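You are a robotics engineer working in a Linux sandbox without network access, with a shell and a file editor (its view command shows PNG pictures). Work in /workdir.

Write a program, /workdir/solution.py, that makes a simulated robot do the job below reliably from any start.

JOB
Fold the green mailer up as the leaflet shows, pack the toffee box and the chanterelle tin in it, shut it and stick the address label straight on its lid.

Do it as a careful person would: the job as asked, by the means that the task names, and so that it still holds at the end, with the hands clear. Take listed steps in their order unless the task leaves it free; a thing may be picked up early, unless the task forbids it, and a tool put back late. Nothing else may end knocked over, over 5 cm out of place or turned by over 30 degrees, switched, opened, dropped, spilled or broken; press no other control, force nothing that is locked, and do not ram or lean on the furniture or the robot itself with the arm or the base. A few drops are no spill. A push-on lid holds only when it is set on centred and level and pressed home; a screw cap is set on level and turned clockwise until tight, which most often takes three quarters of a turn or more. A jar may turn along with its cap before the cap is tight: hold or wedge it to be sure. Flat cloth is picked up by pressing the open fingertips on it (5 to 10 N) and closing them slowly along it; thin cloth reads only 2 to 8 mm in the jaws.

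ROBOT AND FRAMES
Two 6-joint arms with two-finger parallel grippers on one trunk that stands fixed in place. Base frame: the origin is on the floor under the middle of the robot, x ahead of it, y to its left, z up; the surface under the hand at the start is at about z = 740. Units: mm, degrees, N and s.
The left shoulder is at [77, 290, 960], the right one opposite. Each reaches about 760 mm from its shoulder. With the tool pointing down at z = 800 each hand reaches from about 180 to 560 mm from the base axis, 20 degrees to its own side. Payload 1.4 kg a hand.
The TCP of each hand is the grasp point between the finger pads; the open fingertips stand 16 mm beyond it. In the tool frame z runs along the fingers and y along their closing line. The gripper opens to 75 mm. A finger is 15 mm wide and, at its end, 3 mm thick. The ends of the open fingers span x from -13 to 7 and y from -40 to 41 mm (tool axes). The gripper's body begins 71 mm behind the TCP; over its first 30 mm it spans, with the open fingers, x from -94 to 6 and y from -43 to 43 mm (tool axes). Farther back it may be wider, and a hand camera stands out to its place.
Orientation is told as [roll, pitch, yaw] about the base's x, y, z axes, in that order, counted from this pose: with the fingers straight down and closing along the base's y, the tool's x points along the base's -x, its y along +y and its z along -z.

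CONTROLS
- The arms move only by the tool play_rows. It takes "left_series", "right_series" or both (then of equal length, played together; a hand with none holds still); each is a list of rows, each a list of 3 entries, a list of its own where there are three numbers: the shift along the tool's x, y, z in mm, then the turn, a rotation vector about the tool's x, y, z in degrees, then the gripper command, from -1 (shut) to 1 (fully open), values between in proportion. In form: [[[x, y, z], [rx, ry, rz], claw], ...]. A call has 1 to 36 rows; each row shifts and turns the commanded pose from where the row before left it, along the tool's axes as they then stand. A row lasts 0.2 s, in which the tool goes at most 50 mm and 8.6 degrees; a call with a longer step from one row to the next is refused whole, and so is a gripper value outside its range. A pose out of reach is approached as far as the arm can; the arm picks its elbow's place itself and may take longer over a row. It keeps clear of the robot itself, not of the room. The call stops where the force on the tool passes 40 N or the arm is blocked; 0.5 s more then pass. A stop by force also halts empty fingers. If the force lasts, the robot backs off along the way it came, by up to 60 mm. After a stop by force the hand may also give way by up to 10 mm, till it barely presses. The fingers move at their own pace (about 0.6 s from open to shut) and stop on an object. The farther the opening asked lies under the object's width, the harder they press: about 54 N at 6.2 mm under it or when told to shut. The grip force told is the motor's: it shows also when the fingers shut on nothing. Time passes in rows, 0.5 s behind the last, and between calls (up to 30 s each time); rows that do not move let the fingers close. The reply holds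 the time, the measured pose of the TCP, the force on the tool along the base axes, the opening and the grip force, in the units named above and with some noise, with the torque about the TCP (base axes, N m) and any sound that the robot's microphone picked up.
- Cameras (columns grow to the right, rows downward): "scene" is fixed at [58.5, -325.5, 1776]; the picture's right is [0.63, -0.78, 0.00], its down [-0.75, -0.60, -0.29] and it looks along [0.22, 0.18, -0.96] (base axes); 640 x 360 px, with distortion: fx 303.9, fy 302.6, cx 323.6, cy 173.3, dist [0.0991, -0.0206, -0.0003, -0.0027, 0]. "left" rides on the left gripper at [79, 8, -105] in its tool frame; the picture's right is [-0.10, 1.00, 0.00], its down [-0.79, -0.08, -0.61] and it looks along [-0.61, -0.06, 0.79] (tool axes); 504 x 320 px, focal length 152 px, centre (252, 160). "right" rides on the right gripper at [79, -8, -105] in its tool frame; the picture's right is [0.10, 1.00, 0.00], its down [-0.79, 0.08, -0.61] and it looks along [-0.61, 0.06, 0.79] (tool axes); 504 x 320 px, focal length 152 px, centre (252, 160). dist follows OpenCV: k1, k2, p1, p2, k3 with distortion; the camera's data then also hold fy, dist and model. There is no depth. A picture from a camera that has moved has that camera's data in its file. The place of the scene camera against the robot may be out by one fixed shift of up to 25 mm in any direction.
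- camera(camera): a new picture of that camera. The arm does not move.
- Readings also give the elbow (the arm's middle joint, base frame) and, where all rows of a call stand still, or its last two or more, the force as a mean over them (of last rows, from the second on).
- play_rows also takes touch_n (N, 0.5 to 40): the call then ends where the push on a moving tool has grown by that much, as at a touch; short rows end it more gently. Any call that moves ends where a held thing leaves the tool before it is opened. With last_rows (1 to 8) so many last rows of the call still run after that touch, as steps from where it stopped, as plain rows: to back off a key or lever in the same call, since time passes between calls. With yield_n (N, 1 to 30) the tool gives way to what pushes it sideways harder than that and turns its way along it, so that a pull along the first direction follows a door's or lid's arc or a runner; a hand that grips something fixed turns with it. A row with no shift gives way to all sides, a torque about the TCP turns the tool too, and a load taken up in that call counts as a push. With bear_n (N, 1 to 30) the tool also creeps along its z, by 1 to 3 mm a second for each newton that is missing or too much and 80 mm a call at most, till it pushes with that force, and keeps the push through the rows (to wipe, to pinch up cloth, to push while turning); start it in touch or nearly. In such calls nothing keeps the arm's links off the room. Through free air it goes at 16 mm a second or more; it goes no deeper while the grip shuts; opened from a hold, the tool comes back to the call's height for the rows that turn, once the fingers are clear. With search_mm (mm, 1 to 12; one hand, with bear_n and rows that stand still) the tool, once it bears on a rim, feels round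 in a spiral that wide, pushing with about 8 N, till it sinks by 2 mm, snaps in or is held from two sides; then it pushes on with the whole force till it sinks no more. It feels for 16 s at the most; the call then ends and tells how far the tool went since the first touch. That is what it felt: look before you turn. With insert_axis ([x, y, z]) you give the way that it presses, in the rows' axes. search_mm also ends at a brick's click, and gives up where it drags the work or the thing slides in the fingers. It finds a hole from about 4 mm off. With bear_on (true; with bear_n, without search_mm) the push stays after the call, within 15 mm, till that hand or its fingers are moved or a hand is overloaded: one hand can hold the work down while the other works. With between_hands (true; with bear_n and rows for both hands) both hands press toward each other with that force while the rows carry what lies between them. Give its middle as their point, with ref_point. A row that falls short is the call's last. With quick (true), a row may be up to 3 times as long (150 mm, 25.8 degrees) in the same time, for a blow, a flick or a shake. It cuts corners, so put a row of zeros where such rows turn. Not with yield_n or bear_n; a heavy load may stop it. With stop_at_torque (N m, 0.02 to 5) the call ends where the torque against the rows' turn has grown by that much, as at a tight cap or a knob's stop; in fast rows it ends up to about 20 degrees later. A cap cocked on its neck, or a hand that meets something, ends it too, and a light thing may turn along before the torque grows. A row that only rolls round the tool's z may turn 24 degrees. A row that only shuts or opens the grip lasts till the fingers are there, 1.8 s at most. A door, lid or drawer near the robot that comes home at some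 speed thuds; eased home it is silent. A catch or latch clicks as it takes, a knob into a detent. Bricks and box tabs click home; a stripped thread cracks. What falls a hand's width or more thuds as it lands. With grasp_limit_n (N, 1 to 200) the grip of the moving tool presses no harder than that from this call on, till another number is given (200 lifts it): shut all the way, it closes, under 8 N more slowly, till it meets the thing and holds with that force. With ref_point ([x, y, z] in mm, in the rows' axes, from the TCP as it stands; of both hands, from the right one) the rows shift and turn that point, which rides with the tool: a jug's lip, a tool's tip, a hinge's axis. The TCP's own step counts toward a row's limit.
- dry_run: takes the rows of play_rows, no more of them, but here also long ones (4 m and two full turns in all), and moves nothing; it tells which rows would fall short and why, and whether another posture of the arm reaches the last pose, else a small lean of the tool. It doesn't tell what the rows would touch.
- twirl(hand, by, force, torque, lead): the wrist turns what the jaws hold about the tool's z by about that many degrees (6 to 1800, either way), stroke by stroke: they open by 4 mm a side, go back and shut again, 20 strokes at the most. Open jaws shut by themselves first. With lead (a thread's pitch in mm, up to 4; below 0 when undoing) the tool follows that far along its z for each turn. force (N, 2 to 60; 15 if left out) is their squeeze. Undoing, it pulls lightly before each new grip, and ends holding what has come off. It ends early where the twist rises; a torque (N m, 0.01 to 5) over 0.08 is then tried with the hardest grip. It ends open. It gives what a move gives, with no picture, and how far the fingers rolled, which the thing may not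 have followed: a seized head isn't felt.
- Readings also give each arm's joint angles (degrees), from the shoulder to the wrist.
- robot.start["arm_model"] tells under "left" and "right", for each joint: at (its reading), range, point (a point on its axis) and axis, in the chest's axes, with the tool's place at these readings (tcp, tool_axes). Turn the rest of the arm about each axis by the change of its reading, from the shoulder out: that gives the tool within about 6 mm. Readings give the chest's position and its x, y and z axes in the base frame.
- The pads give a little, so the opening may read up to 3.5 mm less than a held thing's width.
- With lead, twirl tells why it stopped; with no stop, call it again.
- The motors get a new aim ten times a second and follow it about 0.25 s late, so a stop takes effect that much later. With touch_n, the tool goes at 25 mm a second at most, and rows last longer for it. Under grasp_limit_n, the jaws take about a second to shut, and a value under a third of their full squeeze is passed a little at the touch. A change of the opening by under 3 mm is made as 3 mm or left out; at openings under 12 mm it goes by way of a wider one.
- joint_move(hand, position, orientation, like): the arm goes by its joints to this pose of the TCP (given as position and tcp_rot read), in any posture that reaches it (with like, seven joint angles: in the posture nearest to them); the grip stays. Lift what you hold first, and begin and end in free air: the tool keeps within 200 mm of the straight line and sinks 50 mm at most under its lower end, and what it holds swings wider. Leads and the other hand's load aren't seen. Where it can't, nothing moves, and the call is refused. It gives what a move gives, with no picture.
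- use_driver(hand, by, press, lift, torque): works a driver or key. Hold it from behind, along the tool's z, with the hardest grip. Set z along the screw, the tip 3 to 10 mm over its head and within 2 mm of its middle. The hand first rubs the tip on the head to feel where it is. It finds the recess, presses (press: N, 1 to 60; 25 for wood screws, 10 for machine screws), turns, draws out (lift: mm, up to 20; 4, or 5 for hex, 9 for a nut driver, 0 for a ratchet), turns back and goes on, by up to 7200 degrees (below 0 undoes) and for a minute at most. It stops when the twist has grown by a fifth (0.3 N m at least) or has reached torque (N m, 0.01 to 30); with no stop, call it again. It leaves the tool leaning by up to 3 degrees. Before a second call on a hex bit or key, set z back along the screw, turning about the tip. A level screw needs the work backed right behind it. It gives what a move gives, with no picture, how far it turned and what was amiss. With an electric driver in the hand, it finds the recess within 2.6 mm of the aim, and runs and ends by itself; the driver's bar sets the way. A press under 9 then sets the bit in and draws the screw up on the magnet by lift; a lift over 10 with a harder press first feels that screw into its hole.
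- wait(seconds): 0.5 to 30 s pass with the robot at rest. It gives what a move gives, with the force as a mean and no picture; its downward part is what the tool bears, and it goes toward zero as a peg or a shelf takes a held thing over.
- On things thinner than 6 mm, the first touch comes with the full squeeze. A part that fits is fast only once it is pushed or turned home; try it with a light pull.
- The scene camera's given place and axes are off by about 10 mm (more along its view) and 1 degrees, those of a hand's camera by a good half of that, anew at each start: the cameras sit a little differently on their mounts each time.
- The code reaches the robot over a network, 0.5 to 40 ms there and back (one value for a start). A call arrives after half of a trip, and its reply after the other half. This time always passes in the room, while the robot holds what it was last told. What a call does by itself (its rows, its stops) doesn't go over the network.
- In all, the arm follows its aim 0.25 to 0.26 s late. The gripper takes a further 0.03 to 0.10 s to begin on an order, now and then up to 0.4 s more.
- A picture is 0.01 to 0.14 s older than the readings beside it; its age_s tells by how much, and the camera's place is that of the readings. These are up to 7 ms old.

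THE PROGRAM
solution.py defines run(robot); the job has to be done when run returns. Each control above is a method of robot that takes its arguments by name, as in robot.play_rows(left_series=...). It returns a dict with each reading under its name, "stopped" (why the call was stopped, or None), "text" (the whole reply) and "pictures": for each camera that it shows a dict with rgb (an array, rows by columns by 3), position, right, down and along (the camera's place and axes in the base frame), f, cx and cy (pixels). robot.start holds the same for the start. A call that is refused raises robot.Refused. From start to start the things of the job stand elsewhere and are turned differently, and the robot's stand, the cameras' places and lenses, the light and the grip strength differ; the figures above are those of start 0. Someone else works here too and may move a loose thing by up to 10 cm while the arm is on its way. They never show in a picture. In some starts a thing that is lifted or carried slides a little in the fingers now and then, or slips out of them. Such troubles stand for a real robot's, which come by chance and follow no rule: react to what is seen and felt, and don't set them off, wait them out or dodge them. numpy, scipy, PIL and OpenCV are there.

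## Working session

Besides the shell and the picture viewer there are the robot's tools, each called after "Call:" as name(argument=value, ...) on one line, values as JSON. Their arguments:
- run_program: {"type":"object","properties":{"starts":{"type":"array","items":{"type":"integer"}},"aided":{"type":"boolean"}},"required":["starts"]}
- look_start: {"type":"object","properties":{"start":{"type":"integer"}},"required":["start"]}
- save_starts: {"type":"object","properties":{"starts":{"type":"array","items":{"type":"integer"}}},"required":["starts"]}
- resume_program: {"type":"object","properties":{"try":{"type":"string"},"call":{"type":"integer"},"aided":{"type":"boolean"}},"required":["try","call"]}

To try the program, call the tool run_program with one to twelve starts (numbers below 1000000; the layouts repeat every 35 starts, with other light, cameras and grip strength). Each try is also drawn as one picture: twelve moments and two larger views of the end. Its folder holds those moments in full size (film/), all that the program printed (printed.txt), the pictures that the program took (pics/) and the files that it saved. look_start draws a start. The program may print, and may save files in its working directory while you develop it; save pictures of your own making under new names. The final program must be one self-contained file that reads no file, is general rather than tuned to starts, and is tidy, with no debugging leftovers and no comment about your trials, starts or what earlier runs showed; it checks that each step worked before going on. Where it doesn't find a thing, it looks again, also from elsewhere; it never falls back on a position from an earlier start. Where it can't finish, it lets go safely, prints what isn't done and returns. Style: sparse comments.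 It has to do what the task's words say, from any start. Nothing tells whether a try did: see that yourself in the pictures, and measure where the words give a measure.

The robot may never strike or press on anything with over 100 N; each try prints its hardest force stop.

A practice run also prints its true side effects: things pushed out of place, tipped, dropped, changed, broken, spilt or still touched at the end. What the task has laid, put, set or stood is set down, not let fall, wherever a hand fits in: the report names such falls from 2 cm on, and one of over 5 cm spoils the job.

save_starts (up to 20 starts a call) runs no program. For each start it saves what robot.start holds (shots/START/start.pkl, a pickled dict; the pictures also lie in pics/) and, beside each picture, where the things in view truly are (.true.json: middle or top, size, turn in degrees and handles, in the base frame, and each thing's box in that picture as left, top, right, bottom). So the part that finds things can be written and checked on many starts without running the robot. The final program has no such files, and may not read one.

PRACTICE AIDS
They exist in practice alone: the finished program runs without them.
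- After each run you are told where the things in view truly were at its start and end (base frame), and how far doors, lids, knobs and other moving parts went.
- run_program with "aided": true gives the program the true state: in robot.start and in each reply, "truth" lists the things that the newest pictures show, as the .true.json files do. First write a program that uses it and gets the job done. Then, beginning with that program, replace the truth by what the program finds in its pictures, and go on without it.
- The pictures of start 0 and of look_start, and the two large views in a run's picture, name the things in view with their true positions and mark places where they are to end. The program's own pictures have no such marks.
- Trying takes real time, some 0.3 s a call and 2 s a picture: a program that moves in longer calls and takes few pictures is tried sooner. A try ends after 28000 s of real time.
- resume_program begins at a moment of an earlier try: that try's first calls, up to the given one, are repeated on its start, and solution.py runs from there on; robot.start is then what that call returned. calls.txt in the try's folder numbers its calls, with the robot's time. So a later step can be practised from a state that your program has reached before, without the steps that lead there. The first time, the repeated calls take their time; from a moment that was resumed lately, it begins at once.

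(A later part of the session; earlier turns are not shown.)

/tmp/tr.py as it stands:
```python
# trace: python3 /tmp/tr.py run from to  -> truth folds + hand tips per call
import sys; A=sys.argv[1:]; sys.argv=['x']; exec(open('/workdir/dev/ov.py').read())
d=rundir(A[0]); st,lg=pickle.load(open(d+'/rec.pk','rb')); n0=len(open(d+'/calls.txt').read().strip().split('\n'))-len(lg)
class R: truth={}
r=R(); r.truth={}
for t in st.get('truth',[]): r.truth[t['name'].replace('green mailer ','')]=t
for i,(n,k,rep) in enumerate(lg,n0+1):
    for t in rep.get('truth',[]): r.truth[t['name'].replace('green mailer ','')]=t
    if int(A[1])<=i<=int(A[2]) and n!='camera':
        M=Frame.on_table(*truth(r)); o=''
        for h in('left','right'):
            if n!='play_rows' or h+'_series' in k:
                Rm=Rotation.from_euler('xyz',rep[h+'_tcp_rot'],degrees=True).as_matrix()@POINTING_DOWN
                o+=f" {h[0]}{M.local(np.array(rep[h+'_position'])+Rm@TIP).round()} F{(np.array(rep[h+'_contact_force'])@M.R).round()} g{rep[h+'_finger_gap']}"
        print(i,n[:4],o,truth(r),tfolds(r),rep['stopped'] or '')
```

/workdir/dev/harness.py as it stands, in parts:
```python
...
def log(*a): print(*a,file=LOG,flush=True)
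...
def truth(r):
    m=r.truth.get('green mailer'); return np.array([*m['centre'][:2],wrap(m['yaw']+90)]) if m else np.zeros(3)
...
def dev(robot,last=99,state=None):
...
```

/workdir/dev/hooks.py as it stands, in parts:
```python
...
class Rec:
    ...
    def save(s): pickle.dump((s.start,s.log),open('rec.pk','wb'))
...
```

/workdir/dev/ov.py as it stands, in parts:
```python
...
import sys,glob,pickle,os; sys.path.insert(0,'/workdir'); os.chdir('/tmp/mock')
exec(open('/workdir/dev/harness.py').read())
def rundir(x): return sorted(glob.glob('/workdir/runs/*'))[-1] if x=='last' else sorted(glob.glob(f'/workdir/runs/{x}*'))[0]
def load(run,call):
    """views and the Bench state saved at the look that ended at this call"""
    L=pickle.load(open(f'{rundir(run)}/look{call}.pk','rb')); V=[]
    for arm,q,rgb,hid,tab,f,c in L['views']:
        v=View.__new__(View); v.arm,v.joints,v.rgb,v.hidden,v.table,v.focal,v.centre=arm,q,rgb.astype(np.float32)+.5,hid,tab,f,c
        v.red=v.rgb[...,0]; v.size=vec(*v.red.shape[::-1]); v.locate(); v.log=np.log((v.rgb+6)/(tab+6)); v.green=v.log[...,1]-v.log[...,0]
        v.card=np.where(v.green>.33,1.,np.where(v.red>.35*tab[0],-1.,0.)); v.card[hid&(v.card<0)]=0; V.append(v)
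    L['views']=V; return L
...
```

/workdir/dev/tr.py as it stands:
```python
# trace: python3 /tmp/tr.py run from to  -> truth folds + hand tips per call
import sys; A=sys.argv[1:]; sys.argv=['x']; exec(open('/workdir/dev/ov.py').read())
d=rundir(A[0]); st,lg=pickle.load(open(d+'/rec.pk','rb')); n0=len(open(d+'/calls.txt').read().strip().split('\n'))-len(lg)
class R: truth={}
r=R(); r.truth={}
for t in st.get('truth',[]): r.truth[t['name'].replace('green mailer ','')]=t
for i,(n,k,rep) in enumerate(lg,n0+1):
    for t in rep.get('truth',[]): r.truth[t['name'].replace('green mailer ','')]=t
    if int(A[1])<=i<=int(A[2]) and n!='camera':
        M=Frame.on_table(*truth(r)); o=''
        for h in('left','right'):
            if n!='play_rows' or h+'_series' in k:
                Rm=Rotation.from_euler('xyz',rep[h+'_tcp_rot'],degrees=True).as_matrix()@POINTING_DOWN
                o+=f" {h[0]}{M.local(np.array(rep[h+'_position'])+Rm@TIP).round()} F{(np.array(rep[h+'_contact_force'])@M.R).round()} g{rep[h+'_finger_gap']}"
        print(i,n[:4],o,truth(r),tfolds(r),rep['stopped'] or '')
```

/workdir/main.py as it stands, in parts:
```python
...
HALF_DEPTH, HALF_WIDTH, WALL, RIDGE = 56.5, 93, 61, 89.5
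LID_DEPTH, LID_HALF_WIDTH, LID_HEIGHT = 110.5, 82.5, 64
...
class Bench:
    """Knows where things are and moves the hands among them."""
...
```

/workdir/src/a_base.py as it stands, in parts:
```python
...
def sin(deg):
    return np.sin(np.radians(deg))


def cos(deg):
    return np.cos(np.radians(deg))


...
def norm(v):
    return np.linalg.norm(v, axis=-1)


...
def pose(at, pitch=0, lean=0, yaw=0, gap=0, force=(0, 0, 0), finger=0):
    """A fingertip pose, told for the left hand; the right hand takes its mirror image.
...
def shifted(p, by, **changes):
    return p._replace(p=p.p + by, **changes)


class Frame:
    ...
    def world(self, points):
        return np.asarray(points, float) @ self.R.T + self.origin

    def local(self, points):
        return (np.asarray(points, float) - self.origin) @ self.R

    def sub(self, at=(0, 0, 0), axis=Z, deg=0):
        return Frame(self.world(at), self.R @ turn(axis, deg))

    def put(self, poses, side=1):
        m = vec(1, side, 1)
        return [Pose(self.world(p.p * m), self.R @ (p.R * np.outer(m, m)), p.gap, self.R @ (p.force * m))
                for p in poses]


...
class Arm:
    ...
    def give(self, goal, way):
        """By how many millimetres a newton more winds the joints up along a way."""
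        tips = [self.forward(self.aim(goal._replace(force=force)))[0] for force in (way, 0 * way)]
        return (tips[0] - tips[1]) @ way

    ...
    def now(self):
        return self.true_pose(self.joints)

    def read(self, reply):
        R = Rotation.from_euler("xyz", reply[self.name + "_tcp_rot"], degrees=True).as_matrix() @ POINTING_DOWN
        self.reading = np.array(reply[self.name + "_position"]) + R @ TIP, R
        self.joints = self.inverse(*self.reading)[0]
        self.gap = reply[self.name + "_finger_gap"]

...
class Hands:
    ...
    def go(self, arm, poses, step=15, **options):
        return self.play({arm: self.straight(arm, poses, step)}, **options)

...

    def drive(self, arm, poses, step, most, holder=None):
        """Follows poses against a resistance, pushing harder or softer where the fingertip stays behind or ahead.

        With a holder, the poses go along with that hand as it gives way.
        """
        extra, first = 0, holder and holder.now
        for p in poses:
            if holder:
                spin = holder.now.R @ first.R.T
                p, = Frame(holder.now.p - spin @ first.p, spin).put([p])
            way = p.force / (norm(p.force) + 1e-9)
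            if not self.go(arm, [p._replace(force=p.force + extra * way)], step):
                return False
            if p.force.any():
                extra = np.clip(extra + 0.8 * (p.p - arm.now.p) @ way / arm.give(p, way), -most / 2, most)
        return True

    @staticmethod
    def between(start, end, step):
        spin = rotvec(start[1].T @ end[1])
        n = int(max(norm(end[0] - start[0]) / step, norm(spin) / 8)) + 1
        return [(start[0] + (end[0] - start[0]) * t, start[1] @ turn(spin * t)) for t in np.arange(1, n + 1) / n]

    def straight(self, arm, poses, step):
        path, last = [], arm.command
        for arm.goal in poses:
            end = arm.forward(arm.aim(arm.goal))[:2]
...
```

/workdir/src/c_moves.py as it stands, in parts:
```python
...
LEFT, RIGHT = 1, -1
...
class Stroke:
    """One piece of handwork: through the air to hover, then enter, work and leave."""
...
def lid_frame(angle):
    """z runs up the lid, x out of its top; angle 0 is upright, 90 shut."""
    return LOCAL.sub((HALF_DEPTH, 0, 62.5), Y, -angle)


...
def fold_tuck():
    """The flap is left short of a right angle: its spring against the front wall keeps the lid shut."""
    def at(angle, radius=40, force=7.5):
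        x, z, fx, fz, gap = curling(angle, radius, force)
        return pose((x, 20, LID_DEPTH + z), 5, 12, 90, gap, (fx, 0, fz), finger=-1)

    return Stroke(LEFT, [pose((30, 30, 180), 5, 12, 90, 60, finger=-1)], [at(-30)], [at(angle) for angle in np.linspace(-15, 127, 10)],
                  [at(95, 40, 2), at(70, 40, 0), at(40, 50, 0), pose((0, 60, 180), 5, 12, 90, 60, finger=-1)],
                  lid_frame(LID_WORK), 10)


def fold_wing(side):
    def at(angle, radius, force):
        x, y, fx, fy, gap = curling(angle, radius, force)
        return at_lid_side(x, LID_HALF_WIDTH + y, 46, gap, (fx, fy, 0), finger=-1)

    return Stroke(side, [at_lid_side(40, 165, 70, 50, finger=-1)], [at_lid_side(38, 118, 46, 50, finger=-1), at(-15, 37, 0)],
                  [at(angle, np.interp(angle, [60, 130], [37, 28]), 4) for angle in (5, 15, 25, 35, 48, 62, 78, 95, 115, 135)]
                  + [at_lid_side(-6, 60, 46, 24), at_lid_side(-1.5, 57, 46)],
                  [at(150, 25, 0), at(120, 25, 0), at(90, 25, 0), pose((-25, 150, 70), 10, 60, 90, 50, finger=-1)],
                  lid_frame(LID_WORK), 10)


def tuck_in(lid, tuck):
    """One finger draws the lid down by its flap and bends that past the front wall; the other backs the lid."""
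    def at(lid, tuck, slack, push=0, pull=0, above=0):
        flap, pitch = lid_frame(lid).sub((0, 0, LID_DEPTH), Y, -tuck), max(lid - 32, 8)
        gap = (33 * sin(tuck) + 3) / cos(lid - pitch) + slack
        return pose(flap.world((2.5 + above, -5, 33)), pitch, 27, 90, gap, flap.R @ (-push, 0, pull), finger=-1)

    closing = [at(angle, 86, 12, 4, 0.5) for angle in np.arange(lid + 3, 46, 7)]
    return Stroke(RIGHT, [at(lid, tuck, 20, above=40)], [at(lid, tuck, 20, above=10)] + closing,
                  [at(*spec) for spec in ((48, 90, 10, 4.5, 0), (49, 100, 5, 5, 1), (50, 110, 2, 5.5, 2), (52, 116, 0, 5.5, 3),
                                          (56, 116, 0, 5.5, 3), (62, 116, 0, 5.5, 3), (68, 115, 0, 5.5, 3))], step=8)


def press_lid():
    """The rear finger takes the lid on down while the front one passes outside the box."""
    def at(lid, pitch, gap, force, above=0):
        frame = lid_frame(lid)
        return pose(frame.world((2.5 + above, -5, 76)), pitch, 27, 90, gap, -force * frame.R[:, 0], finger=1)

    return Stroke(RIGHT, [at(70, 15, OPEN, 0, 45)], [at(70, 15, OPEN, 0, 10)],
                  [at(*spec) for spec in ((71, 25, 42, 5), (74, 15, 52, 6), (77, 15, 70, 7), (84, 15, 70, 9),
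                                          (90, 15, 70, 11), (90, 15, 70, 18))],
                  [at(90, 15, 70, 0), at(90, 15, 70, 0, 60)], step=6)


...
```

```bash
cd /workdir; cut -c1-150 runs/089_start29/log.txt | sed -n 8,75p; python3 /tmp/tr.py 089_start29 347 368 | sed 's/fr9. ba.. //; s/lfe90 lbe90//; s/lo90.*rbe90//; s/ro90.*//' | cut -c1-150
```

```text
 [289] l  off [0.  4.9 0.6] F [ 4.  1. -3.] felt [-5.  2.  2.] gap 54.0
 [293] look True [396. 104.  13.] d [ 4.  3. -0.] err [-6. 12.  1.] [(118, 0.81)] fr93/89 ba90/90 li16/15 tu75/67 lfe85/90 rfe81/90 lbe83/90 rbe76/90 
 [295] l  off [-5.3 -1.6 -1.9] F [-2. -1. -1.] felt [ 3. -0. -1.] gap 60.0
 [296] l  off [-3.8 -1.2  0.3] F [-2. -1. -1.] felt [ 5.  1. -0.] gap 60.0
 [297] l  off [-1.  -1.   1.8] F [-2. -2. -1.] felt [ 6.  2. -1.] gap 60.0
 [298] l  off [-0.4  0.3  2. ] F [-2. -2. -1.] felt [-1. -0.  0.] gap 60.0
 [299] l  off [0.4 0.6 2.3] F [-1. -2. -0.] felt [2. 5. 1.] gap 60.0
 [300] l  off [0.9 1.5 2. ] F [-1. -3. -0.] felt [3. 6. 1.] gap 60.0
 [301] l  off [4.1 2.6 2.2] F [ 0. -4. -0.] felt [3. 7. 1.] gap 60.0
 [302] l  off [8.9 3.8 5.1] F [ 2. -5.  0.] felt [ 4.  7. -0.] gap 53.6
 [303] l  off [18.   9.4  7. ] F [ 3. -4.  1.] felt [2. 5. 0.] gap 48.6
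 [304] l  off [14.5 11.   5.6] F [ 2. -1.  0.] felt [-3. 11.  6.] gap 41.0
 [309] look True [392. 103.  17.] d [-3. -2.  4.] err [-6. 12.  2.] [(95, 0.68), (92, 0.69)] fr92/90 ba95/91 li23/15 tu75/67 lfe84/90 rfe81/90 lbe83/9
 [311] l  off [-8.5 -2.7 -3.1] F [-2. -1. -1.] felt [ 1.  1. -3.] gap 60.0
 [312] l  off [-8.6 -2.8 -2.2] F [-2. -1. -1.] felt [ 2.  2. -0.] gap 60.0
 [313] l  off [-7.1 -2.5 -1.1] F [-2. -2. -1.] felt [ 2.  2. -1.] gap 60.0
 [314] l  off [-5.5 -2.3 -1. ] F [-1. -2. -1.] felt [ 2.  2. -0.] gap 60.0
 [315] l  off [-3.6 -1.1 -0. ] F [-1. -2. -0.] felt [ 3.  4. -1.] gap 60.0
 [316] l  off [-0.3  0.9  0. ] F [-0. -2. -0.] felt [-2.  2.  1.] gap 60.0
 [317] l  off [ 0.7 -0.1  1.5] F [ 0. -3. -0.] felt [-1.  2.  0.] gap 60.0
 [318] l  off [1.5 0.8 1.1] F [ 1. -3.  0.] felt [ 4.  4. -2.] gap 54.0
 [319] l  off [1.9 2.4 0.9] F [ 2. -2.  0.] felt [-1.  3. -0.] gap 49.0
 [320] l  off [1.8 2.1 0.3] F [ 2. -1.  0.] felt [-2.  3.  1.] gap 42.2
 [326] look True [399.  97.  20.] d [ 7. -6.  3.] err [-6. 13.  2.] [(133, 0.89)] fr92/90 ba90/90 li14/14 tu70/67 lfe84/90 rfe82/90 lbe83/90 rbe76/90 
 [328] r  off [-4.8 -0.1 -3.6] F [-2. -1. -1.] felt [7. 1. 0.] gap 60.4
 [329] r  off [-4.2  0.3 -3. ] F [-3. -0. -1.] felt [6. 1. 0.] gap 60.0
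 [330] r  off [-2.   0.7 -1.4] F [-2.  0. -1.] felt [10.  0. -1.] gap 60.0
 [331] r  off [ 0.7  0.6 -1.4] F [-2.  1. -1.] felt [ 7. -1.  0.] gap 60.0
 [332] r  off [ 1.8  0.6 -1.1] F [-2.  1. -0.] felt [ 9. -0. -2.] gap 60.0
 [333] r  off [-0.3  0.8 -2. ] F [-2.  2. -0.] felt [ 7. -1. -1.] gap 60.4
 [334] r  off [-1.1  0.5 -1.4] F [-1.  2. -0.] felt [ 7. -1. -2.] gap 60.4
 [335] r  off [-1.3  0.7 -1.9] F [-1.  2.  0.] felt [ 4. -1.  1.] gap 54.3
 [336] r  off [-0.1  0.1 -0.1] F [0. 2. 0.] felt [-2. -3.  2.] gap 49.4
 [337] r  off [-1.1 -0.5 -1.5] F [1. 1. 0.] felt [-4. -2. -1.] gap 41.4
 [347] look True [389.  13.   4.] d [  3. -12.   4.] err [-4.  9.  2.] [(234, 0.79), (235, 0.79), (234, 0.79), (236, 0.79)] fr92/90 ba91/91 li4/4 tu70
## 10 ok @347 323s [393.   4.   2.] fr90 ba91 li4 tu67 lfe90 lbe90 lw104 lo90 lr83 li96 rfe90 rbe90 rw99 ro90 rr81 ri98  
== 11 shut the lid
 [349] look True [388.  12.   4.] d [-0. -0.  0.] err [-5.  8.  2.] [(237, 0.8), (238, 0.8), (232, 0.8), (238, 0.8)] fr92/90 ba91/91 li5/4 tu70/67 lfe
 [352] look True [388.  12.   4.] d [ 0. -0.  0.] err [-5.  8.  2.] [(232, 0.8)] fr91/90 ba89/91 li7/4 tu68/67 lfe84/90 rfe81/90 lbe81/90 rbe75/90 lo8
 [353] r  off [ 3.  -0.9 -1.2] F [ 2.  0. -3.] felt [2. 1. 2.] gap 54.0
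 [354] r  off [ 6.1 -0.2 -0. ] F [ 3.  0. -3.] felt [0. 0. 2.] gap 54.0
 [355] r  off [4.  0.5 1.8] F [ 2.  0. -2.] felt [2. 1. 3.] gap 47.1
 [356] r  off [6.1 1.3 2.3] F [ 3.  0. -2.] felt [-2. -2.  2.] gap 42.2
 [357] r  off [6.4 1.9 2.1] F [ 3.  0. -3.] felt [-1.  1.  2.] gap 38.8
 [358] r  off [6.2 2.4 2.7] F [ 3.  0. -3.] felt [ 0. -0.  2.] gap 38.8
 [359] r  off [7.2 2.9 4.7] F [ 4.  0. -2.] felt [1. 1. 2.] gap 38.8
 [360] r  off [10.5  4.5 10.8] F [ 4.  0. -2.] felt [-1. -2.  6.] gap 38.0
 [361] r  off [ -5.6 -10.3  -4.4] F [ -0.  -0. -18.] felt [-6. -2. 24.] gap 69.5
 [366] look True [388.  11.   2.] d [-1. -1. -2.] err [-4.  7.  2.] [(329, 0.79), (366, 0.91)] fr92/91 ba92/91 li53/54 tu90/56 lfe84/90 rfe84/90 lbe83
!! [366] Setback: the lid did not stay shut.
 [374] look True [387.  12.   2.] d [-0.  0.  0.] err [-5.  8.  2.] [(362, 0.91)] fr93/91 ba92/91 li54/54 tu90/56 lfe84/90 rfe84/90 lbe83/90 rbe84/90 
 [376] look True [387.  12.   2.] d [-0. -0. -0.] err [-5.  8.  2.] [(364, 0.91), (364, 0.91)] fr93/91 ba91/91 li54/54 tu90/56 lfe84/90 rfe84/90 lbe83
 [379] look True [388.  12.   2.] d [ 1.  1. -0.] err [-4.  8.  2.] [(307, 0.93)] fr93/91 ba91/91 li54/54 tu64/56 lfe84/90 rfe84/90 lbe83/90 rbe84/90 
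 [381] r  off [ 6.8 -0.3  1. ] F [ 3.  0. -3.] felt [-3. -1.  1.] gap 52.4
 [382] r  off [ 3.4 -0.2  0.6] F [ 2.  0. -2.] felt [-1.  1.  1.] gap 46.7
 [383] r  off [ 4.9 -0.2  1.6] F [ 3.  0. -2.] felt [-0.  0.  2.] gap 41.4
 [384] r  off [ 4.5 -0.6  0.6] F [ 3.  0. -3.] felt [1. 1. 0.] gap 38.8
 [385] r  off [ 5.6 -0.4  0.8] F [ 3.  0. -3.] felt [2. 2. 0.] gap 38.8
 [386] r  off [ 6.  -0.4  2.7] F [ 4.  0. -2.] felt [1. 1. 2.] gap 38.8
 [387] r  off [ 6.5 -0.1  4.5] F [ 4.  0. -2.] felt [2. 1. 2.] gap 38.8
 [388] r  off [ -5.4 -12.7  -4.3] F [ -0.  -0. -18.] felt [-6. -2. 22.] gap 69.9
 [393] look True [415.  15.   2.] d [27.  3. -0.] err [-4.  8.  2.] [(350, 0.79), (405, 0.91)] fr89/91 ba91/90 li56/58 tu21/18 lfe82/90 rfe82/90 lbe82
!! [393] Setback: the lid did not stay shut.
## 11 FAIL @393 184s [419.   7.   0.] fr91 ba90 li58 tu18 lfe90 lbe90 lw103 lo90 lr83 li96 rfe90 rbe90 rw99 ro90 rr81 ri98  
350 play  r[ 51.  -4. 222.] F[-7. -4. -4.] g54.0 [393.   4.   2.] li4 tu67  lw104  rw99 
353 play  r[-17.  -7. 125.] F[2. 1. 2.] g54.0 [393.   4.   2.] li41 tu89  lw103  rw99 
354 play  r[-18.  -7. 117.] F[ 0. -0.  2.] g54.0 [394.   4.   2.] li44 tu94  lw103  rw99 
355 play  r[-22.  -7. 113.] F[2. 1. 3.] g47.1 [397.   5.   2.] li44 tu96  lw103  rw99 
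356 play  r[-21.  -7. 109.] F[-2. -2.  2.] g42.2 [400.   6.   2.] li47 tu101  lw103  rw99 
357 play  r[-24.  -7. 104.] F[-1.  1.  2.] g38.8 [403.   7.   2.] li51 tu102  lw103  rw99 
358 play  r[-26.  -7.  98.] F[-0. -0.  2.] g38.8 [403.   7.   2.] li55 tu102  lw103  rw99 
359 play  r[-29.  -7.  91.] F[1. 1. 2.] g38.8 [404.   7.   1.] li60 tu101  lw103  rw99 
360 play  r[-29.  -6.  88.] F[-1. -2.  6.] g38.0 [405.   7.   1.] li60 tu106  lw103  rw99 
361 play  r[-53. -11.  51.] F[-6. -2. 24.] g69.5 [388.   0.   0.] li87 tu36  lw103  rw99 
362 wait  l[-61. 229. 174.] F[-0.  0. -0.] g74.5 r[-53. -12.  51.] F[-7. -2. 23.] g69.5 [388.   1.   0.] li87 tu34  lw103  rw99 
363 play  r[-51.  -5. 113.] F[-0. -0. -2.] g69.5 [392.   4.   0.] li54 tu56  lw103  rw99 
364 play  r[ -78. -214.  173.] F[-2. -2. -2.] g74.5 [392.   4.   0.] li54 tu56  lw103  rw99 
367 play  l[-66. 226. 173.] F[ 1. -1.  1.] g74.5 [392.   4.   0.] li54 tu56  lw103  rw99 
368 play  l[-66. 239. 248.] F[-1. -2. -2.] g74.5 [392.   4.   0.] li54 tu56  lw103  rw99 
```

```bash
cd /workdir; cut -c1-190 runs/090_start2/log.txt | sed -n 3,40p; python3 /tmp/tr.py 090_start2 196 223 | sed 's/rfe.*//; s/tu7//' | cut -c1-170
```

```text
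 [188] look True [393. -52. -10.] d [ 0. -4. -0.] err [-14.  -2.   0.] [(83, 0.75), (11, 0.09)] fr90/90 ba76/78 li-31/-32 tu5/7 lfe85/79 rfe85/79 lbe85/79 rbe87/80
 [189] l  off [ 0.4  2.1 -2.5] F [ 0. -0. -2.] felt [-0. -1.  6.] gap 2.0
 [193] look True [393. -48. -10.] d [0. 5. 0.] err [-14.   2.   0.] [(169, 0.9)] fr91/90 ba88/88 li-33/-32 tu5/7 lfe85/79 rfe85/79 lbe85/79 rbe86/80
 [194] r  off [ 0.7 -0.4  0.2] F [0. 0. 2.] felt [ 1.  1. -1.] gap 2.2
 [196] r  off [-3.2 -5.3 -2.7] F [ 0.  0. -8.] felt [-3. -6. 12.] gap 2.2
 [198] l  off [-2.3  2.8 -2.1] F [ 0.  1. -3.] felt [-2.  2.  4.] gap 73.9
 [199] l  off [-0.2 -3.2  2.2] F [ 0.  0. -2.] felt [-6.  0. 16.] gap 8.4
 [201] r  off [-2.4 -4.6 -2.8] F [ 0.  0. -8.] felt [-2. -2. 10.] gap 2.2
!! [208] Setback: the wall's tabs did not click home.
 [216] look True [398. -53. -11.] d [ 5. -5. -1.] err [-11.   0.   0.] [(209, 0.75), (208, 0.77), (212, 0.76), (208, 0.77)] fr87/86 ba84/86 li-32/-32 tu5/7 lfe85/83 rfe84/79 lbe85/83 rbe83/8
 [219] look True [397. -53. -11.] d [-1. -0. -0.] err [-12.  -0.   0.] [(191, 0.72), (191, 0.71)] fr88/86 ba86/86 li-32/-32 tu4/7 lfe85/83 rfe84/79 lbe85/83 rbe82/80 lo73/49
 [220] r  off [-1.7 -3.  -1.7] F [ 0.  0. -8.] felt [-1. -1. 10.] gap 2.2
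 [222] look True [395. -46. -11.] d [-2.  7. -0.] err [-12.   7.  -0.] [(114, 0.8), (10, 0.07)] fr91/90 ba87/85 li-29/-32 tu4/7 lfe85/86 rfe84/79 lbe85/82 rbe75/80 lo58/48
 [223] l  off [ 1.2 -3.6  0.8] F [ 0.  0. -6.] felt [-4.  3. 12.] gap 2.0
!! [223] Setback: the jaws missed the card.
## 6 FAIL @223 234s [407. -52. -11.] fr90 ba85 li-32 tu7 lfe88 lbe79 lo16 lr38 li61 rfe79 rbe80  
196 play  r[-62. -45.  30.] F[-2. -7. 12.] g2.2 [408. -55. -11.] fr90 ba86 li-32 lfe79 lbe79 lo5 lr2 li2 
197 play  l[-10.  86.  81.] F[-3.  3.  2.] g73.9 [408. -55. -11.] fr90 ba86 li-32 lfe90 lbe90 lo90 lr63 li12 
198 play  l[-11.  85.  67.] F[-2.  1.  4.] g73.9 [408. -55. -11.] fr90 ba86 li-32 lfe90 lbe90 lo90 lr69 li33 
199 play  l[-8. 84. 23.] F[-5. -1. 16.] g8.4 [409. -54. -11.] fr90 ba83 li-32 lfe90 lbe90 lo90 lr69 li111 
200 wait  l[-8. 84. 23.] F[-4. -1. 16.] g8.4 r[-62. -46.  30.] F[-1. -1.  8.] g2.2 [409. -54. -11.] fr90 ba83 li-32 lfe90 lbe90 lo90 lr69 li111 
201 play  r[-62. -46.  30.] F[-1. -2. 10.] g2.2 [409. -54. -11.] fr90 ba83 li-32 lfe90 lbe90 lo90 lr69 li111 
202 play  l[-19.  90.  93.] F[ 2. -0. -2.] g40.3 [409. -54. -11.] fr90 ba83 li-32 lfe87 lbe81 lo52 lr39 li63 
203 play  l[-6. 79. 73.] F[ 3. -2.  2.] g5.0 [409. -54. -11.] fr90 ba84 li-32 lfe87 lbe89 lo52 lr39 li79 
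204 play  l[-10.  82. 103.] F[-2.  0. -1.] g4.8 [409. -54. -11.] fr90 ba84 li-32 lfe86 lbe81 lo50 lr38 li62 
205 play  l[-7. 77. 77.] F[ 3. -1. -0.] g4.8 [409. -54. -11.] fr90 ba84 li-32 lfe87 lbe83 lo52 lr40 li76 
206 play  l[ -9.  78. 101.] F[ 1.  0. -1.] g4.8 [409. -54. -11.] fr90 ba84 li-32 lfe86 lbe82 lo50 lr38 li62 
207 play  l[-8. 84. 75.] F[-1. -0. -2.] g4.8 [409. -53. -11.] fr90 ba84 li-32 lfe86 lbe83 lo48 lr43 li74 
208 play  l[ -8.  83. 103.] F[ 1. -1. -1.] g4.8 [409. -53. -11.] fr90 ba84 li-32 lfe86 lbe83 lo49 lr38 li62 
209 play  l[ -8.  84. 101.] F[ 1. -1. -1.] g29.7 [409. -53. -11.] fr90 ba84 li-32 lfe86 lbe83 lo49 lr38 li62 
210 play  l[-34.  82. 169.] F[ 1.  0. -2.] g29.7 [409. -53. -11.] fr90 ba86 li-32 lfe86 lbe83 lo49 lr38 li62 
211 play  r[-62. -46.  30.] F[ 2.  1. -1.] g27.2 [409. -53. -11.] fr86 ba86 li-32 lfe83 lbe83 lo49 lr38 li62 
212 play  r[-59. -86.  92.] F[ 0.  0. -2.] g27.2 [409. -53. -11.] fr86 ba86 li-32 lfe83 lbe83 lo49 lr38 li62 
213 play  l[-115.  193.  175.] F[ 4. -2. -0.] g75.0 [409. -53. -11.] fr86 ba86 li-32 lfe83 lbe83 lo49 lr38 li62 
214 play  r[ -40. -214.  176.] F[ 0.  0. -1.] g75.0 [409. -53. -11.] fr86 ba86 li-32 lfe83 lbe83 lo49 lr38 li62 
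217 play  r[-67. -88.  98.] F[ 2.  1. -0.] g36.1 [409. -53. -11.] fr86 ba86 li-32 lfe83 lbe83 lo49 lr38 li62 
220 play  r[-61. -47.  31.] F[-1. -1. 10.] g2.2 [407. -53. -11.] fr90 ba85 li-32 lfe86 lbe82 lo49 lr38 li62 
221 play  l[-11.  84. 100.] F[ 5. -2. -1.] g44.8 [407. -53. -11.] fr90 ba85 li-32 lfe86 lbe82 lo48 lr38 li62 
223 play  l[-1. 84. 41.] F[-4.  2. 12.] g2.0 [407. -52. -11.] fr90 ba85 li-32 lfe88 lbe79 lo16 lr38 li61 
```

```bash
cd /workdir; cat > /tmp/rolls.py <<'EOF'
import glob,pickle,sys
T=['front wall','back wall','lid','S front ear','S back ear','S outer wall','S wall top','S inner wall']
for d in sorted(glob.glob('/workdir/runs/*')):
    if int(d[14:17])<int(sys.argv[1]): continue
    try: st,lg=pickle.load(open(d+'/rec.pk','rb'))
    except Exception as e: continue
    tr={t['name'].replace('green mailer ',''):t for t in st.get('truth',[])}; prev={}
    for i,(n,k,rep) in enumerate(lg):
        for t in rep.get('truth',[]): tr[t['name'].replace('green mailer ','')]=t
        for S in('left','right'):
            try: v=[tr[a.replace('S',S)]['now'] for a in T]
            except KeyError: continue
            p=prev.get(S,[0]*8); prev[S]=v
            if i and v[5]>80 and (abs(v[6]-p[6])>4 or abs(v[7]-p[7])>5) and n=='play_rows': print(d[14:],S[0],i,v,'click' if 'click' in rep['text'] else '')
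EOF
python3 /tmp/rolls.py 44 | cut -c1-110
```

```text
072_start10 l 24 [89.7, 80.5, -41.9, 89.8, 90.6, 90.2, 53.7, 34.5] 
072_start10 l 25 [89.7, 81.8, -41.9, 89.4, 89.2, 88.6, 76.1, 81.1] 
072_start10 l 26 [89.6, 81.9, -41.9, 89.4, 89.3, 88.9, 75.8, 88.4] 
072_start10 l 27 [89.6, 82.2, -41.9, 89.5, 89.4, 89.5, 67.1, 105.5] 
075_start10 l 10 [88.8, 83.6, -41.6, 90.0, 90.0, 90.4, 74.8, 12.3] 
075_start10 l 11 [88.8, 83.7, -41.6, 89.9, 89.9, 90.4, 88.0, 13.0] 
075_start10 l 12 [88.9, 84.5, -41.6, 89.6, 89.6, 90.0, 77.7, 102.7] 
075_start10 l 16 [89.2, 87.9, -41.6, 89.5, 89.5, 89.5, 88.3, 91.0] click
075_start10 r 28 [88.3, 88.0, -41.6, 90.0, 90.0, 90.4, 57.8, 13.2] 
075_start10 r 29 [88.3, 88.0, -41.6, 89.5, 89.5, 89.8, 85.6, 11.6] 
075_start10 r 30 [87.7, 87.7, -41.6, 89.6, 89.6, 90.0, 78.1, 102.3] 
081_start21 l 160 [89.4, 83.8, -39.3, 90.0, 90.9, 90.4, 47.7, 21.5] 
081_start21 l 161 [89.4, 80.6, -39.3, 89.6, 92.6, 90.1, 67.8, 36.4] 
081_start21 l 162 [89.4, 81.8, -39.3, 89.5, 89.9, 89.9, 70.0, 110.1] 
081_start33 l 141 [89.1, 88.3, -42.4, 90.0, 90.0, 90.4, 61.0, 12.9] 
081_start33 l 142 [89.1, 83.5, -42.4, 89.4, 89.2, 88.1, 88.2, 12.3] 
081_start33 l 143 [88.8, 84.2, -42.4, 89.8, 89.9, 90.3, 78.1, 102.2] 
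081_start33 r 160 [89.0, 88.0, -42.3, 90.0, 90.0, 90.4, 60.9, 14.3] 
081_start33 r 161 [88.5, 88.0, -42.3, 89.8, 89.8, 90.3, 87.3, 13.1] 
081_start33 r 162 [88.5, 88.0, -42.3, 89.8, 89.8, 90.3, 81.5, 98.9] click
081_start33 r 166 [88.7, 88.0, -42.3, 89.5, 89.5, 89.5, 92.0, 87.4] 
081_start4 l 145 [87.8, 81.0, -33.9, 90.0, 90.1, 90.4, 53.8, 13.4] 
081_start4 l 146 [87.8, 81.6, -33.9, 89.8, 90.1, 90.3, 63.1, 39.3] 
081_start4 l 147 [87.8, 82.2, -33.9, 89.7, 89.7, 90.2, 66.5, 113.4] 
083_start33 l 50 [89.4, 90.5, 15.8, 89.5, 89.5, 89.6, 83.8, 95.4] 
085_start4 l 12 [87.9, 82.4, -33.9, 90.0, 90.1, 90.4, 54.6, 13.4] 
085_start4 l 13 [87.9, 81.6, -33.9, 89.8, 89.9, 90.2, 63.9, 37.4] 
085_start4 l 14 [87.8, 82.3, -33.9, 89.4, 89.4, 89.2, 66.7, 101.5] 
085_start4 l 15 [87.7, 82.5, -33.9, 89.6, 89.6, 90.0, 71.3, 108.8] 
085_start4 l 23 [87.8, 82.7, -33.9, 89.4, 89.3, 88.9, 61.7, 101.2] 
086_start2 l 196 [89.4, 85.7, -31.8, 89.9, 89.9, 90.3, 62.8, 12.2] 
086_start2 l 197 [89.5, 85.7, -31.8, 89.8, 89.9, 90.3, 69.8, 31.5] 
086_start2 l 198 [88.8, 82.9, -31.8, 89.5, 89.5, 89.9, 73.3, 106.9] 
086_start2 l 217 [89.9, 82.9, -31.7, 90.0, 90.0, 90.4, 59.9, 119.6] 
086_start26 l 191 [89.3, 84.2, -36.6, 90.0, 90.0, 90.4, 57.8, 13.5] 
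086_start26 l 192 [89.3, 84.2, -36.6, 89.5, 89.5, 89.9, 83.1, 11.8] 
086_start26 l 193 [88.4, 85.0, -36.6, 89.6, 89.6, 90.0, 80.4, 100.0] click
086_start29 l 219 [89.1, 89.2, -40.1, 90.0, 90.0, 90.4, 60.7, 13.5] 
086_start29 l 220 [89.1, 82.4, -40.1, 89.9, 89.9, 90.4, 72.2, 25.4] 
086_start29 l 221 [89.1, 83.5, -40.1, 89.5, 89.5, 89.9, 73.5, 106.7] 
086_start29 l 225 [89.7, 83.5, -40.1, 89.5, 89.5, 89.6, 80.7, 98.6] click
086_start29 r 238 [88.3, 88.1, -39.9, 89.2, 89.1, 86.4, 94.1, 12.8] 
086_start29 r 239 [88.3, 88.1, -39.9, 89.5, 89.5, 89.8, 80.7, 99.7] click
086_start29 l 326 [89.5, 90.8, 29.3, 89.5, 89.5, 89.6, 85.5, 93.8] 
086_start29 r 334 [89.2, 91.1, 88.9, 89.5, 89.5, 89.6, 93.3, 98.2] 
086_start29 r 342 [89.3, 91.1, 68.3, 89.5, 89.5, 89.6, 93.4, 85.9] 
089_start29 r 3 [88.9, 88.7, -39.9, 89.5, 89.5, 89.6, 80.8, 98.5] 
090_start2 l 10 [89.8, 85.6, -31.8, 90.0, 90.0, 90.4, 62.7, 12.1] 
090_start2 l 11 [89.8, 85.6, -31.8, 89.8, 89.9, 90.3, 68.9, 33.3] 
090_start2 l 12 [89.8, 82.7, -31.8, 89.6, 89.6, 90.0, 68.9, 111.2] 
```

```bash
cd /workdir; cat > /tmp/t1.py <<'EOF'
import glob,pickle,sys
st,lg=pickle.load(open(glob.glob('/workdir/runs/090*')[0]+'/rec.pk','rb'))
tr={}
for i,(n,k,rep) in enumerate(lg[:12]):
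    for t in rep.get('truth',[]): tr[t['name']]=t
for n,t in tr.items():
    if 'left' in n or 'front wall' in n or 'back wall' in n or n=='green mailer': print({k:v for k,v in t.items() if k not in('box','boxes')})
print(lg[11][2]['text'])
EOF
python3 /tmp/t1.py | cut -c1-330; ls runs/090_start2/film runs/090_start2/pics | head -40; cat runs/090_start2/calls.txt | sed -n 195,203p
```

```text
{'name': 'green mailer', 'centre': [408.0, -55.0, 741.0], 'size': [186.0, 113.0, 3.0], 'yaw': -101.0, 'tilt': 0, 'foot_top_z': [740.0, 743.0]}
{'name': 'green mailer front wall', 'centre': [353.0, -44.0, 772.0], 'moves': 'turns', 'axis': [0.19, 0.98, 0.0], 'pivot': [353.0, -44.0, 741.0], 'now': 89.8, 'shut_open': [90.0, 0.0]}
{'name': 'green mailer left lid wing', 'centre': [527.0, 29.0, 845.0], 'handles': [[538.0, 48.0, 854.0]], 'moves': 'turns', 'axis': [0.63, -0.12, 0.77], 'pivot': [521.0, 7.0, 843.0], 'now': 0.2, 'shut_open': [90.0, 0.0]}
{'name': 'green mailer left back ear', 'centre': [461.0, 27.0, 774.0], 'handles': [[441.0, 31.0, 773.0]], 'moves': 'turns', 'axis': [0.14, -0.03, 0.99], 'pivot': [485.0, 22.0, 772.0], 'now': 89.9, 'shut_open': [90.0, 0.0]}
{'name': 'green mailer left front ear', 'centre': [395.0, 40.0, 771.0], 'handles': [[414.0, 36.0, 767.0]], 'moves': 'turns', 'axis': [0.0, 0.0, -1.0], 'pivot': [370.0, 44.0, 773.0], 'now': 89.8, 'shut_open': [90.0, 0.0]}
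{'name': 'green mailer left outer wall', 'centre': [426.0, 37.0, 772.0], 'moves': 'turns', 'axis': [0.98, -0.19, 0.0], 'pivot': [426.0, 37.0, 741.0], 'now': 90.3, 'shut_open': [90.0, 0.0]}
{'name': 'green mailer back wall', 'centre': [466.0, -66.0, 772.0], 'moves': 'turns', 'axis': [-0.19, -0.98, 0.0], 'pivot': [463.0, -65.0, 742.0], 'now': 85.6, 'shut_open': [90.0, 0.0]}
{'name': 'green mailer left wall top', 'centre': [426.0, 33.0, 804.0], 'moves': 'turns', 'axis': [0.98, -0.19, 0.0], 'pivot': [426.0, 37.0, 802.0], 'now': 68.9, 'shut_open': [90.0, 0.0]}
{'name': 'green mailer left inner wall', 'centre': [419.0, 2.0, 798.0], 'handles': [[415.0, -20.0, 794.0]], 'moves': 'turns', 'axis': [0.98, -0.19, 0.0], 'pivot': [425.0, 30.0, 805.0], 'now': 33.3, 'shut_open': [90.0, 0.0]}
clock: 405.1
left_position: [406.6, 31.9, 821.5]
left_tcp_rot: [-1.5, -31.8, -9.2]
left_contact_force: [-1.9, 1.7, 3.9]
left_torque: [-0.12, 0.05, -0.07]
left_finger_gap: 73.9
left_grasp_force: 0.1
left_joint angles: [40.6, 28.9, 0.0, 108.7, 13.8, 104.6, 27.3]
left_elbow: [172.1, 204.1, 1191.0]
right_position: [337.2, -96.2, 783.5]
right_tcp_rot: [3.7, -38.9, 73.0]
right_contact_force: [-1.3, -2.4, 10.6]
right_torque: [0.06, -0.03, -0.07]
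right_finger_gap: 2.2
right_grasp_force: 54.8
right_joint angles: [26.6, 20.6, 0.0, 135.9, -2.9, 60.1, -40.5]
right_elbow: [160.9, -249.1, 1207.2]
left joints allow a turn about the tool's z of: [150.0, -90.0]
chest position: [-0.2, -0.0, 959.9]
chest axes: [[1.0, 0.0, 0.0002], [0.0, 1.0, 0.0], [-0.0002, 0.0, 1.0]]
stops so far: 1, the hardest at 40 N
runs/090_start2/film:
00_0s.png
01_17s.png
02_65s.png
03_83s.png
04_109s.png
05_130s.png
06_169s.png
07_209s.png
08_269s.png
09_323s.png
10_404s.png
11_465s.png

runs/090_start2/pics:
220_left.json
220_left.png
223_left.json
223_left.png
228_left.json
228_left.png
252_left.json
252_left.png
253_right.json
253_right.png
256_left.json
256_left.png
257_right.json
257_right.png
260_left.json
260_left.png
195 394.6 s play_rows
196 396.3 s play_rows
197 404.0 s play_rows
198 405.1 s play_rows
199 408.3 s play_rows
200 409.8 s wait
201 410.5 s play_rows
202 413.2 s play_rows
203 421.0 s play_rows
```

```bash
cd /workdir; python3 -c "
from PIL import Image
im=Image.open('runs/090_start2/film/10_404s.png'); print(im.size); im.save('/tmp/a.png')"
```

```text
(640, 400)
```

View /tmp/a.png

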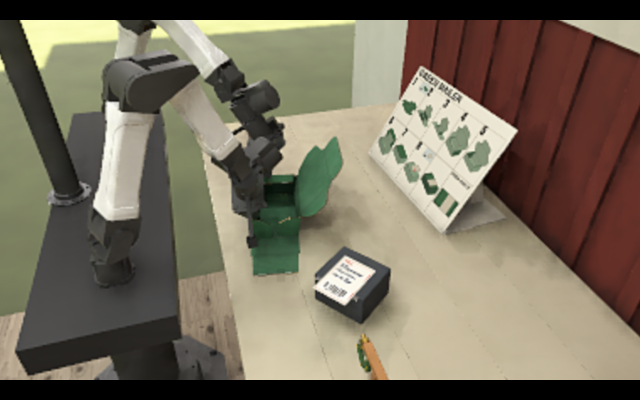

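```bash
cd /workdir; cat > /tmp/e2.py <<'EOF'
exec(open('/tmp/sub.py').read())
s=open('/workdir/src/a_base.py').read()
a=s.index('    def drive('); b=s.index('    @staticmethod\n    def between(')
s=s[:a]+'''    def drive(self, arm, poses, step, most, holder=None):
        """Follows poses against a resistance, aiming beyond each by what the fingertip stayed behind before.

        With a holder, the poses go along with that hand as it gives way.
        """
        lead, first = np.zeros(3), holder and holder.now
        for p in poses:
            if holder:
                spin = holder.now.R @ first.R.T
                p, = Frame(holder.now.p - spin @ first.p, spin).put([p])
            if not self.go(arm, [shifted(p, lead * p.force.any())], step):
                return False
            lead += 0.7 * (p.p - arm.now.p)
            lead *= min(1, most * arm.give(p, lead / norm(lead)) / norm(lead))
        return True

'''+s[b:]
open('/workdir/src/a_base.py','w').write(s)
s=open('/workdir/src/c_moves.py').read()
a=s.index('def tuck_in('); b=s.index('def press_lid(')
s=s[:a]+'''def tuck_in(lid, tuck):
    """One finger draws the lid down by its flap; the jaws then squeeze the fold, so that the flap passes the front wall."""
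    def at(lid, tuck, slack, force=(0, 0, 0), above=0):
        flap, pitch = lid_frame(lid).sub((0, 0, LID_DEPTH), Y, -tuck), max(lid + tuck / 2 - 90, 5)
        gap = (38 * sin(tuck) + 3) / cos(lid - pitch) + slack
        return pose(flap.world((2.5 + above, -5, 38)), pitch, 27, 90, gap, flap.R @ force, finger=-1)

    drawing = [at(angle, 86, 12, (-3.5, 0, 0.5)) for angle in np.arange(lid + 3, 48, 7)]
    return Stroke(RIGHT, [at(lid, tuck, 20, above=40)], [at(lid, tuck, 20, above=10)] + drawing,
                  [at(*spec, (-1, 0, 2.5)) for spec in ((50, 88, 2), (51, 100, 0), (52, 115, -1), (54, 128, -2), (60, 128, -2),
                                                        (66, 128, -2), (70, 128, -2))], step=8)


'''+s[b:]
open('/workdir/src/c_moves.py','w').write(s)
sub('c','''[at(*spec) for spec in ((71, 25, 42, 5), (74, 15, 52, 6),''','''[at(*spec) for spec in ((71, 35, 38, 4), (72, 25, 44, 5), (74, 15, 54, 6),''')
sub('c','''np.linspace(-15, 127, 10)''','''np.linspace(-15, 120, 10)''')
sub('c','''np.interp(angle, [60, 130], [37, 28]), 4)''','''np.interp(angle, [75, 135], [40, 30]), 4.5)''')
sub('c','''at(-15, 37, 0)]''','''at(-15, 40, 0)]''')
EOF
python3 /tmp/e2.py; python3 dev/build.py; echo 0 > /tmp/variant; cat > solution.py <<'EOF'
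exec(open('/workdir/dev/harness.py').read()); main.ATTEMPTS=1
V=int(open('/tmp/variant').read()); open('/tmp/variant','w').write(str(V+1))
def st(r): return ' '.join(f"{r.truth[k]['now']:.1f}" for k in('front wall','back wall','left front ear','left back ear','left outer wall','left wall top','left inner wall'))
def rolling(angle, lean, gap, R=42, F=3):
    return pose((0, 89 - R * sin(angle) + 5 * cos(angle), WALL + R * cos(angle) + 5 * sin(angle)), 30, lean, 0, gap,(0, -F * cos(angle), -F * sin(angle)), finger=-1)
_play0=Bench.play
def bplay(s,stroke,*parts,frame=None):
    r=s.hands.robot; a=s.arms[stroke.side]
    if len(stroke.enter)==17 and parts[0] is stroke.enter:
        _play0(s,stroke,stroke.enter[:11]); log('T',st(r))
        specs=[[(30,20,74),(45,15,74),(55,12,74),(65,8,74),(75,5,74),(83,2,74),(90,0,74),(100,0,74)],
               [(30,20,74),(45,15,74,38),(60,10,74,30,4),(75,5,74,22,5),(90,0,74,18,7),(105,0,74,18,8),(105,0,74,30,5),(105,0,74,42)]][min(V,1)]
        for sp in specs:
            _play0(s,stroke,[rolling(*sp)]); log('T',sp,st(r),s.mailer.local(a.now.p).round(),truth(r))
        for p in stroke.work[:-1]:
            s.hands.go(a,s.mailer.put([p]),8); log('T',p.p.round(),p.gap,st(r))
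        stroke.work[:]=stroke.work[-1:]
    else: _play0(s,stroke,*parts,frame=frame)
Bench.play=bplay
def run(robot): dev(robot,6,(86,5,2))
EOF
```

```text
(no output)
```

Call:
resume_program(try="086_start2", call=186, aided=true)

```text
start 2: the program ran to its end; ended at 454 s after 39 calls; force stops 0; side effects: parcel front is still touched; picture: runs/091_start2/film.png
truly, at the start (base frame, mm): green mailer middle [548.0, -29.0, 741.0], turned 120.0 degrees; toffee box middle [450.0, 341.0, 749.0], turned -72.0 degrees; green mailer inside top [544.0, -31.0, 743.0], turned 120.0 degrees; chanterelle tin middle [338.0, 261.0, 749.0], turned -165.0 degrees; address label middle [485.0, -396.0, 815.0], turned -53.0 degrees; green mailer tuck flap middle [328.0, -158.0, 741.0], turned to -0.0 degrees (shut 90.0, open 0.0); green mailer lid middle [399.0, -116.0, 741.0], turned to -0.0 degrees (shut 90.0, open 0.0); green mailer right lid wing middle [345.0, -26.0, 741.0], turned to 0.0 degrees (shut 90.0, open 0.0); green mailer right inner wall middle [451.0, 136.0, 741.0], turned to 0.0 degrees (shut 90.0, open 0.0); green mailer right wall top middle [468.0, 107.0, 741.0], turned to 0.0 degrees (shut 90.0, open 0.0); green mailer back wall middle [472.0, -73.0, 741.0], turned to -0.0 degrees (shut 90.0, open 0.0); green mailer left lid wing middle [451.0, -207.0, 741.0], turned to 0.0 degrees (shut 90.0, open 0.0); green mailer right back ear middle [416.0, 27.0, 741.0], turned to 0.0 degrees (shut 90.0, open 0.0); green mailer right outer wall middle [485.0, 78.0, 741.0], turned to -0.0 degrees (shut 90.0, open 0.0); green mailer left back ear middle [532.0, -172.0, 741.0], turned to 0.0 degrees (shut 90.0, open 0.0); green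 mailer right front ear middle [564.0, 113.0, 741.0], turned to -0.0 degrees (shut 90.0, open 0.0)
truly, at the end (base frame, mm): green mailer middle [409.0, -52.0, 741.0], turned -100.0 degrees; toffee box middle [450.0, 341.0, 749.0], turned -72.0 degrees; green mailer inside top [413.0, -53.0, 743.0], turned -100.0 degrees; chanterelle tin middle [328.0, 336.0, 749.0], turned -167.0 degrees; address label middle [485.0, -396.0, 815.0], turned -53.0 degrees; green mailer right front ear middle [360.0, -139.0, 771.0], turned to 79.3 degrees (shut 90.0, open 0.0); green mailer left inner wall middle [428.0, 48.0, 802.0], turned to 64.3 degrees (shut 90.0, open 0.0); green mailer front wall middle [353.0, -42.0, 772.0], turned to 89.0 degrees (shut 90.0, open 0.0); green mailer left wall top middle [433.0, 77.0, 792.0], turned to 51.4 degrees (shut 90.0, open 0.0); green mailer left front ear middle [394.0, 44.0, 771.0], turned to 85.7 degrees (shut 90.0, open 0.0); green mailer left outer wall middle [430.0, 59.0, 765.0], turned to 50.0 degrees (shut 90.0, open 0.0); green mailer left back ear middle [460.0, 33.0, 773.0], turned to 82.7 degrees (shut 90.0, open 0.0); green mailer right outer wall middle [387.0, -174.0, 742.0], turned to 0.7 degrees (shut 90.0, open 0.0); green mailer right back ear middle [426.0, -151.0, 773.0], turned to 79.7 degrees (shut 90.0, open 0.0); green mailer left lid wing middle [521.0, 33.0, 847.0], turned to 0.2 degrees (shut 90.0, open 0.0); green mailer right wall top middle [380.0, -207.0, 742.0], turned to 0.3 degrees (shut 90.0, open 0.0)
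truly, parts that move: green mailer tuck flap turns from 90 (shut) to 0 (open) degrees: -0 at the start, -0 to -0 on the way, -0 at the end; green mailer lid turns from 90 (shut) to 0 (open) degrees: -0 at the start, -31.8 to -0 on the way, -31.8 at the end; green mailer right lid wing turns from 90 (shut) to 0 (open) degrees: 0 at the start, 0 to 0 on the way, 0 at the end; green mailer right inner wall turns from 90 (shut) to 0 (open) degrees: 0 at the start, 0 to 0.2 on the way, 0.2 at the end; green mailer right wall top turns from 90 (shut) to 0 (open) degrees: 0 at the start, -0.2 to 0.4 on the way, 0.3 at the end; green mailer back wall turns from 90 (shut) to 0 (open) degrees: -0 at the start, -0 to 92.4 on the way, 84.4 at the end; green mailer left lid wing turns from 90 (shut) to 0 (open) degrees: 0 at the start, 0 to 0.3 on the way, 0.2 at the end; green mailer right back ear turns from 90 (shut) to 0 (open) degrees: 0 at the start, 0 to 79.8 on the way, 79.7 at the end
6 FAIL 225
```

```bash
cd /workdir; grep -h "^T\|^##\|^!!\|  >" runs/091*/log.txt | cut -c1-150
```

```text
T 89.4 86.0 89.4 89.1 88.1 18.6 5.7
T (30, 20, 74) 89.4 86.0 90.0 90.0 90.4 21.1 6.7 [  2. 105.  88.] [409. -54. -11.]
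T (45, 15, 74) 89.4 86.0 90.0 90.1 90.4 30.2 11.8 [ 2. 98. 84.] [409. -54. -11.]
T (55, 12, 74) 89.5 86.0 90.0 90.1 90.4 38.3 12.6 [ 1. 93. 81.] [409. -54. -11.]
T (65, 8, 74) 89.5 86.0 90.0 90.1 90.4 51.6 12.6 [ 0. 88. 76.] [409. -54. -11.]
T (75, 5, 74) 89.5 86.0 90.0 90.0 90.4 60.8 12.6 [ 0. 86. 71.] [409. -54. -11.]
T (83, 2, 74) 89.5 86.0 89.9 89.9 90.4 67.6 14.2 [-1. 85. 67.] [409. -54. -11.]
T (90, 0, 74) 89.5 86.0 89.9 89.9 90.4 71.2 17.7 [-1. 84. 63.] [409. -54. -11.]
T (100, 0, 74) 89.5 86.0 89.9 89.9 90.3 75.9 24.7 [-1. 85. 56.] [409. -54. -11.]
T [ 0. 90. 45.] 74 89.5 86.0 89.8 89.9 90.3 81.7 38.6
T [ 0. 90. 32.] 74 89.5 83.6 89.7 89.7 90.1 86.8 45.7
T [ 0. 90. 24.] 74 89.5 83.9 89.6 89.6 90.0 89.2 49.9
T [ 0. 90. 23.] 55 89.5 84.1 89.6 89.5 89.9 90.2 57.2
T [ 0. 90. 22.] 40 89.5 84.3 89.5 89.5 89.8 90.9 65.9
T [ 0. 90. 21.] 30 89.5 84.4 89.5 89.4 89.5 91.4 71.0
T [ 0. 90. 19.] 23 89.5 84.4 89.4 89.4 89.0 90.4 73.2
T [ 0. 90. 16.] 18 89.5 84.4 89.5 89.4 89.3 85.0 80.6
  > 214 ['stopped in row 1 (left hand): the held thing left the tool; the commanded pose is now the measured one']
T [ 0. 90. 13.] 14 89.4 84.4 89.5 89.5 89.8 69.5 108.7
!! [225] Setback: the wall's tabs did not click home.
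## 6 FAIL @225 237s [409. -52. -10.] fr89 ba84 li-32 tu7 lfe86 lbe83 lo50 lr51 li64 rfe79 rbe80  
```

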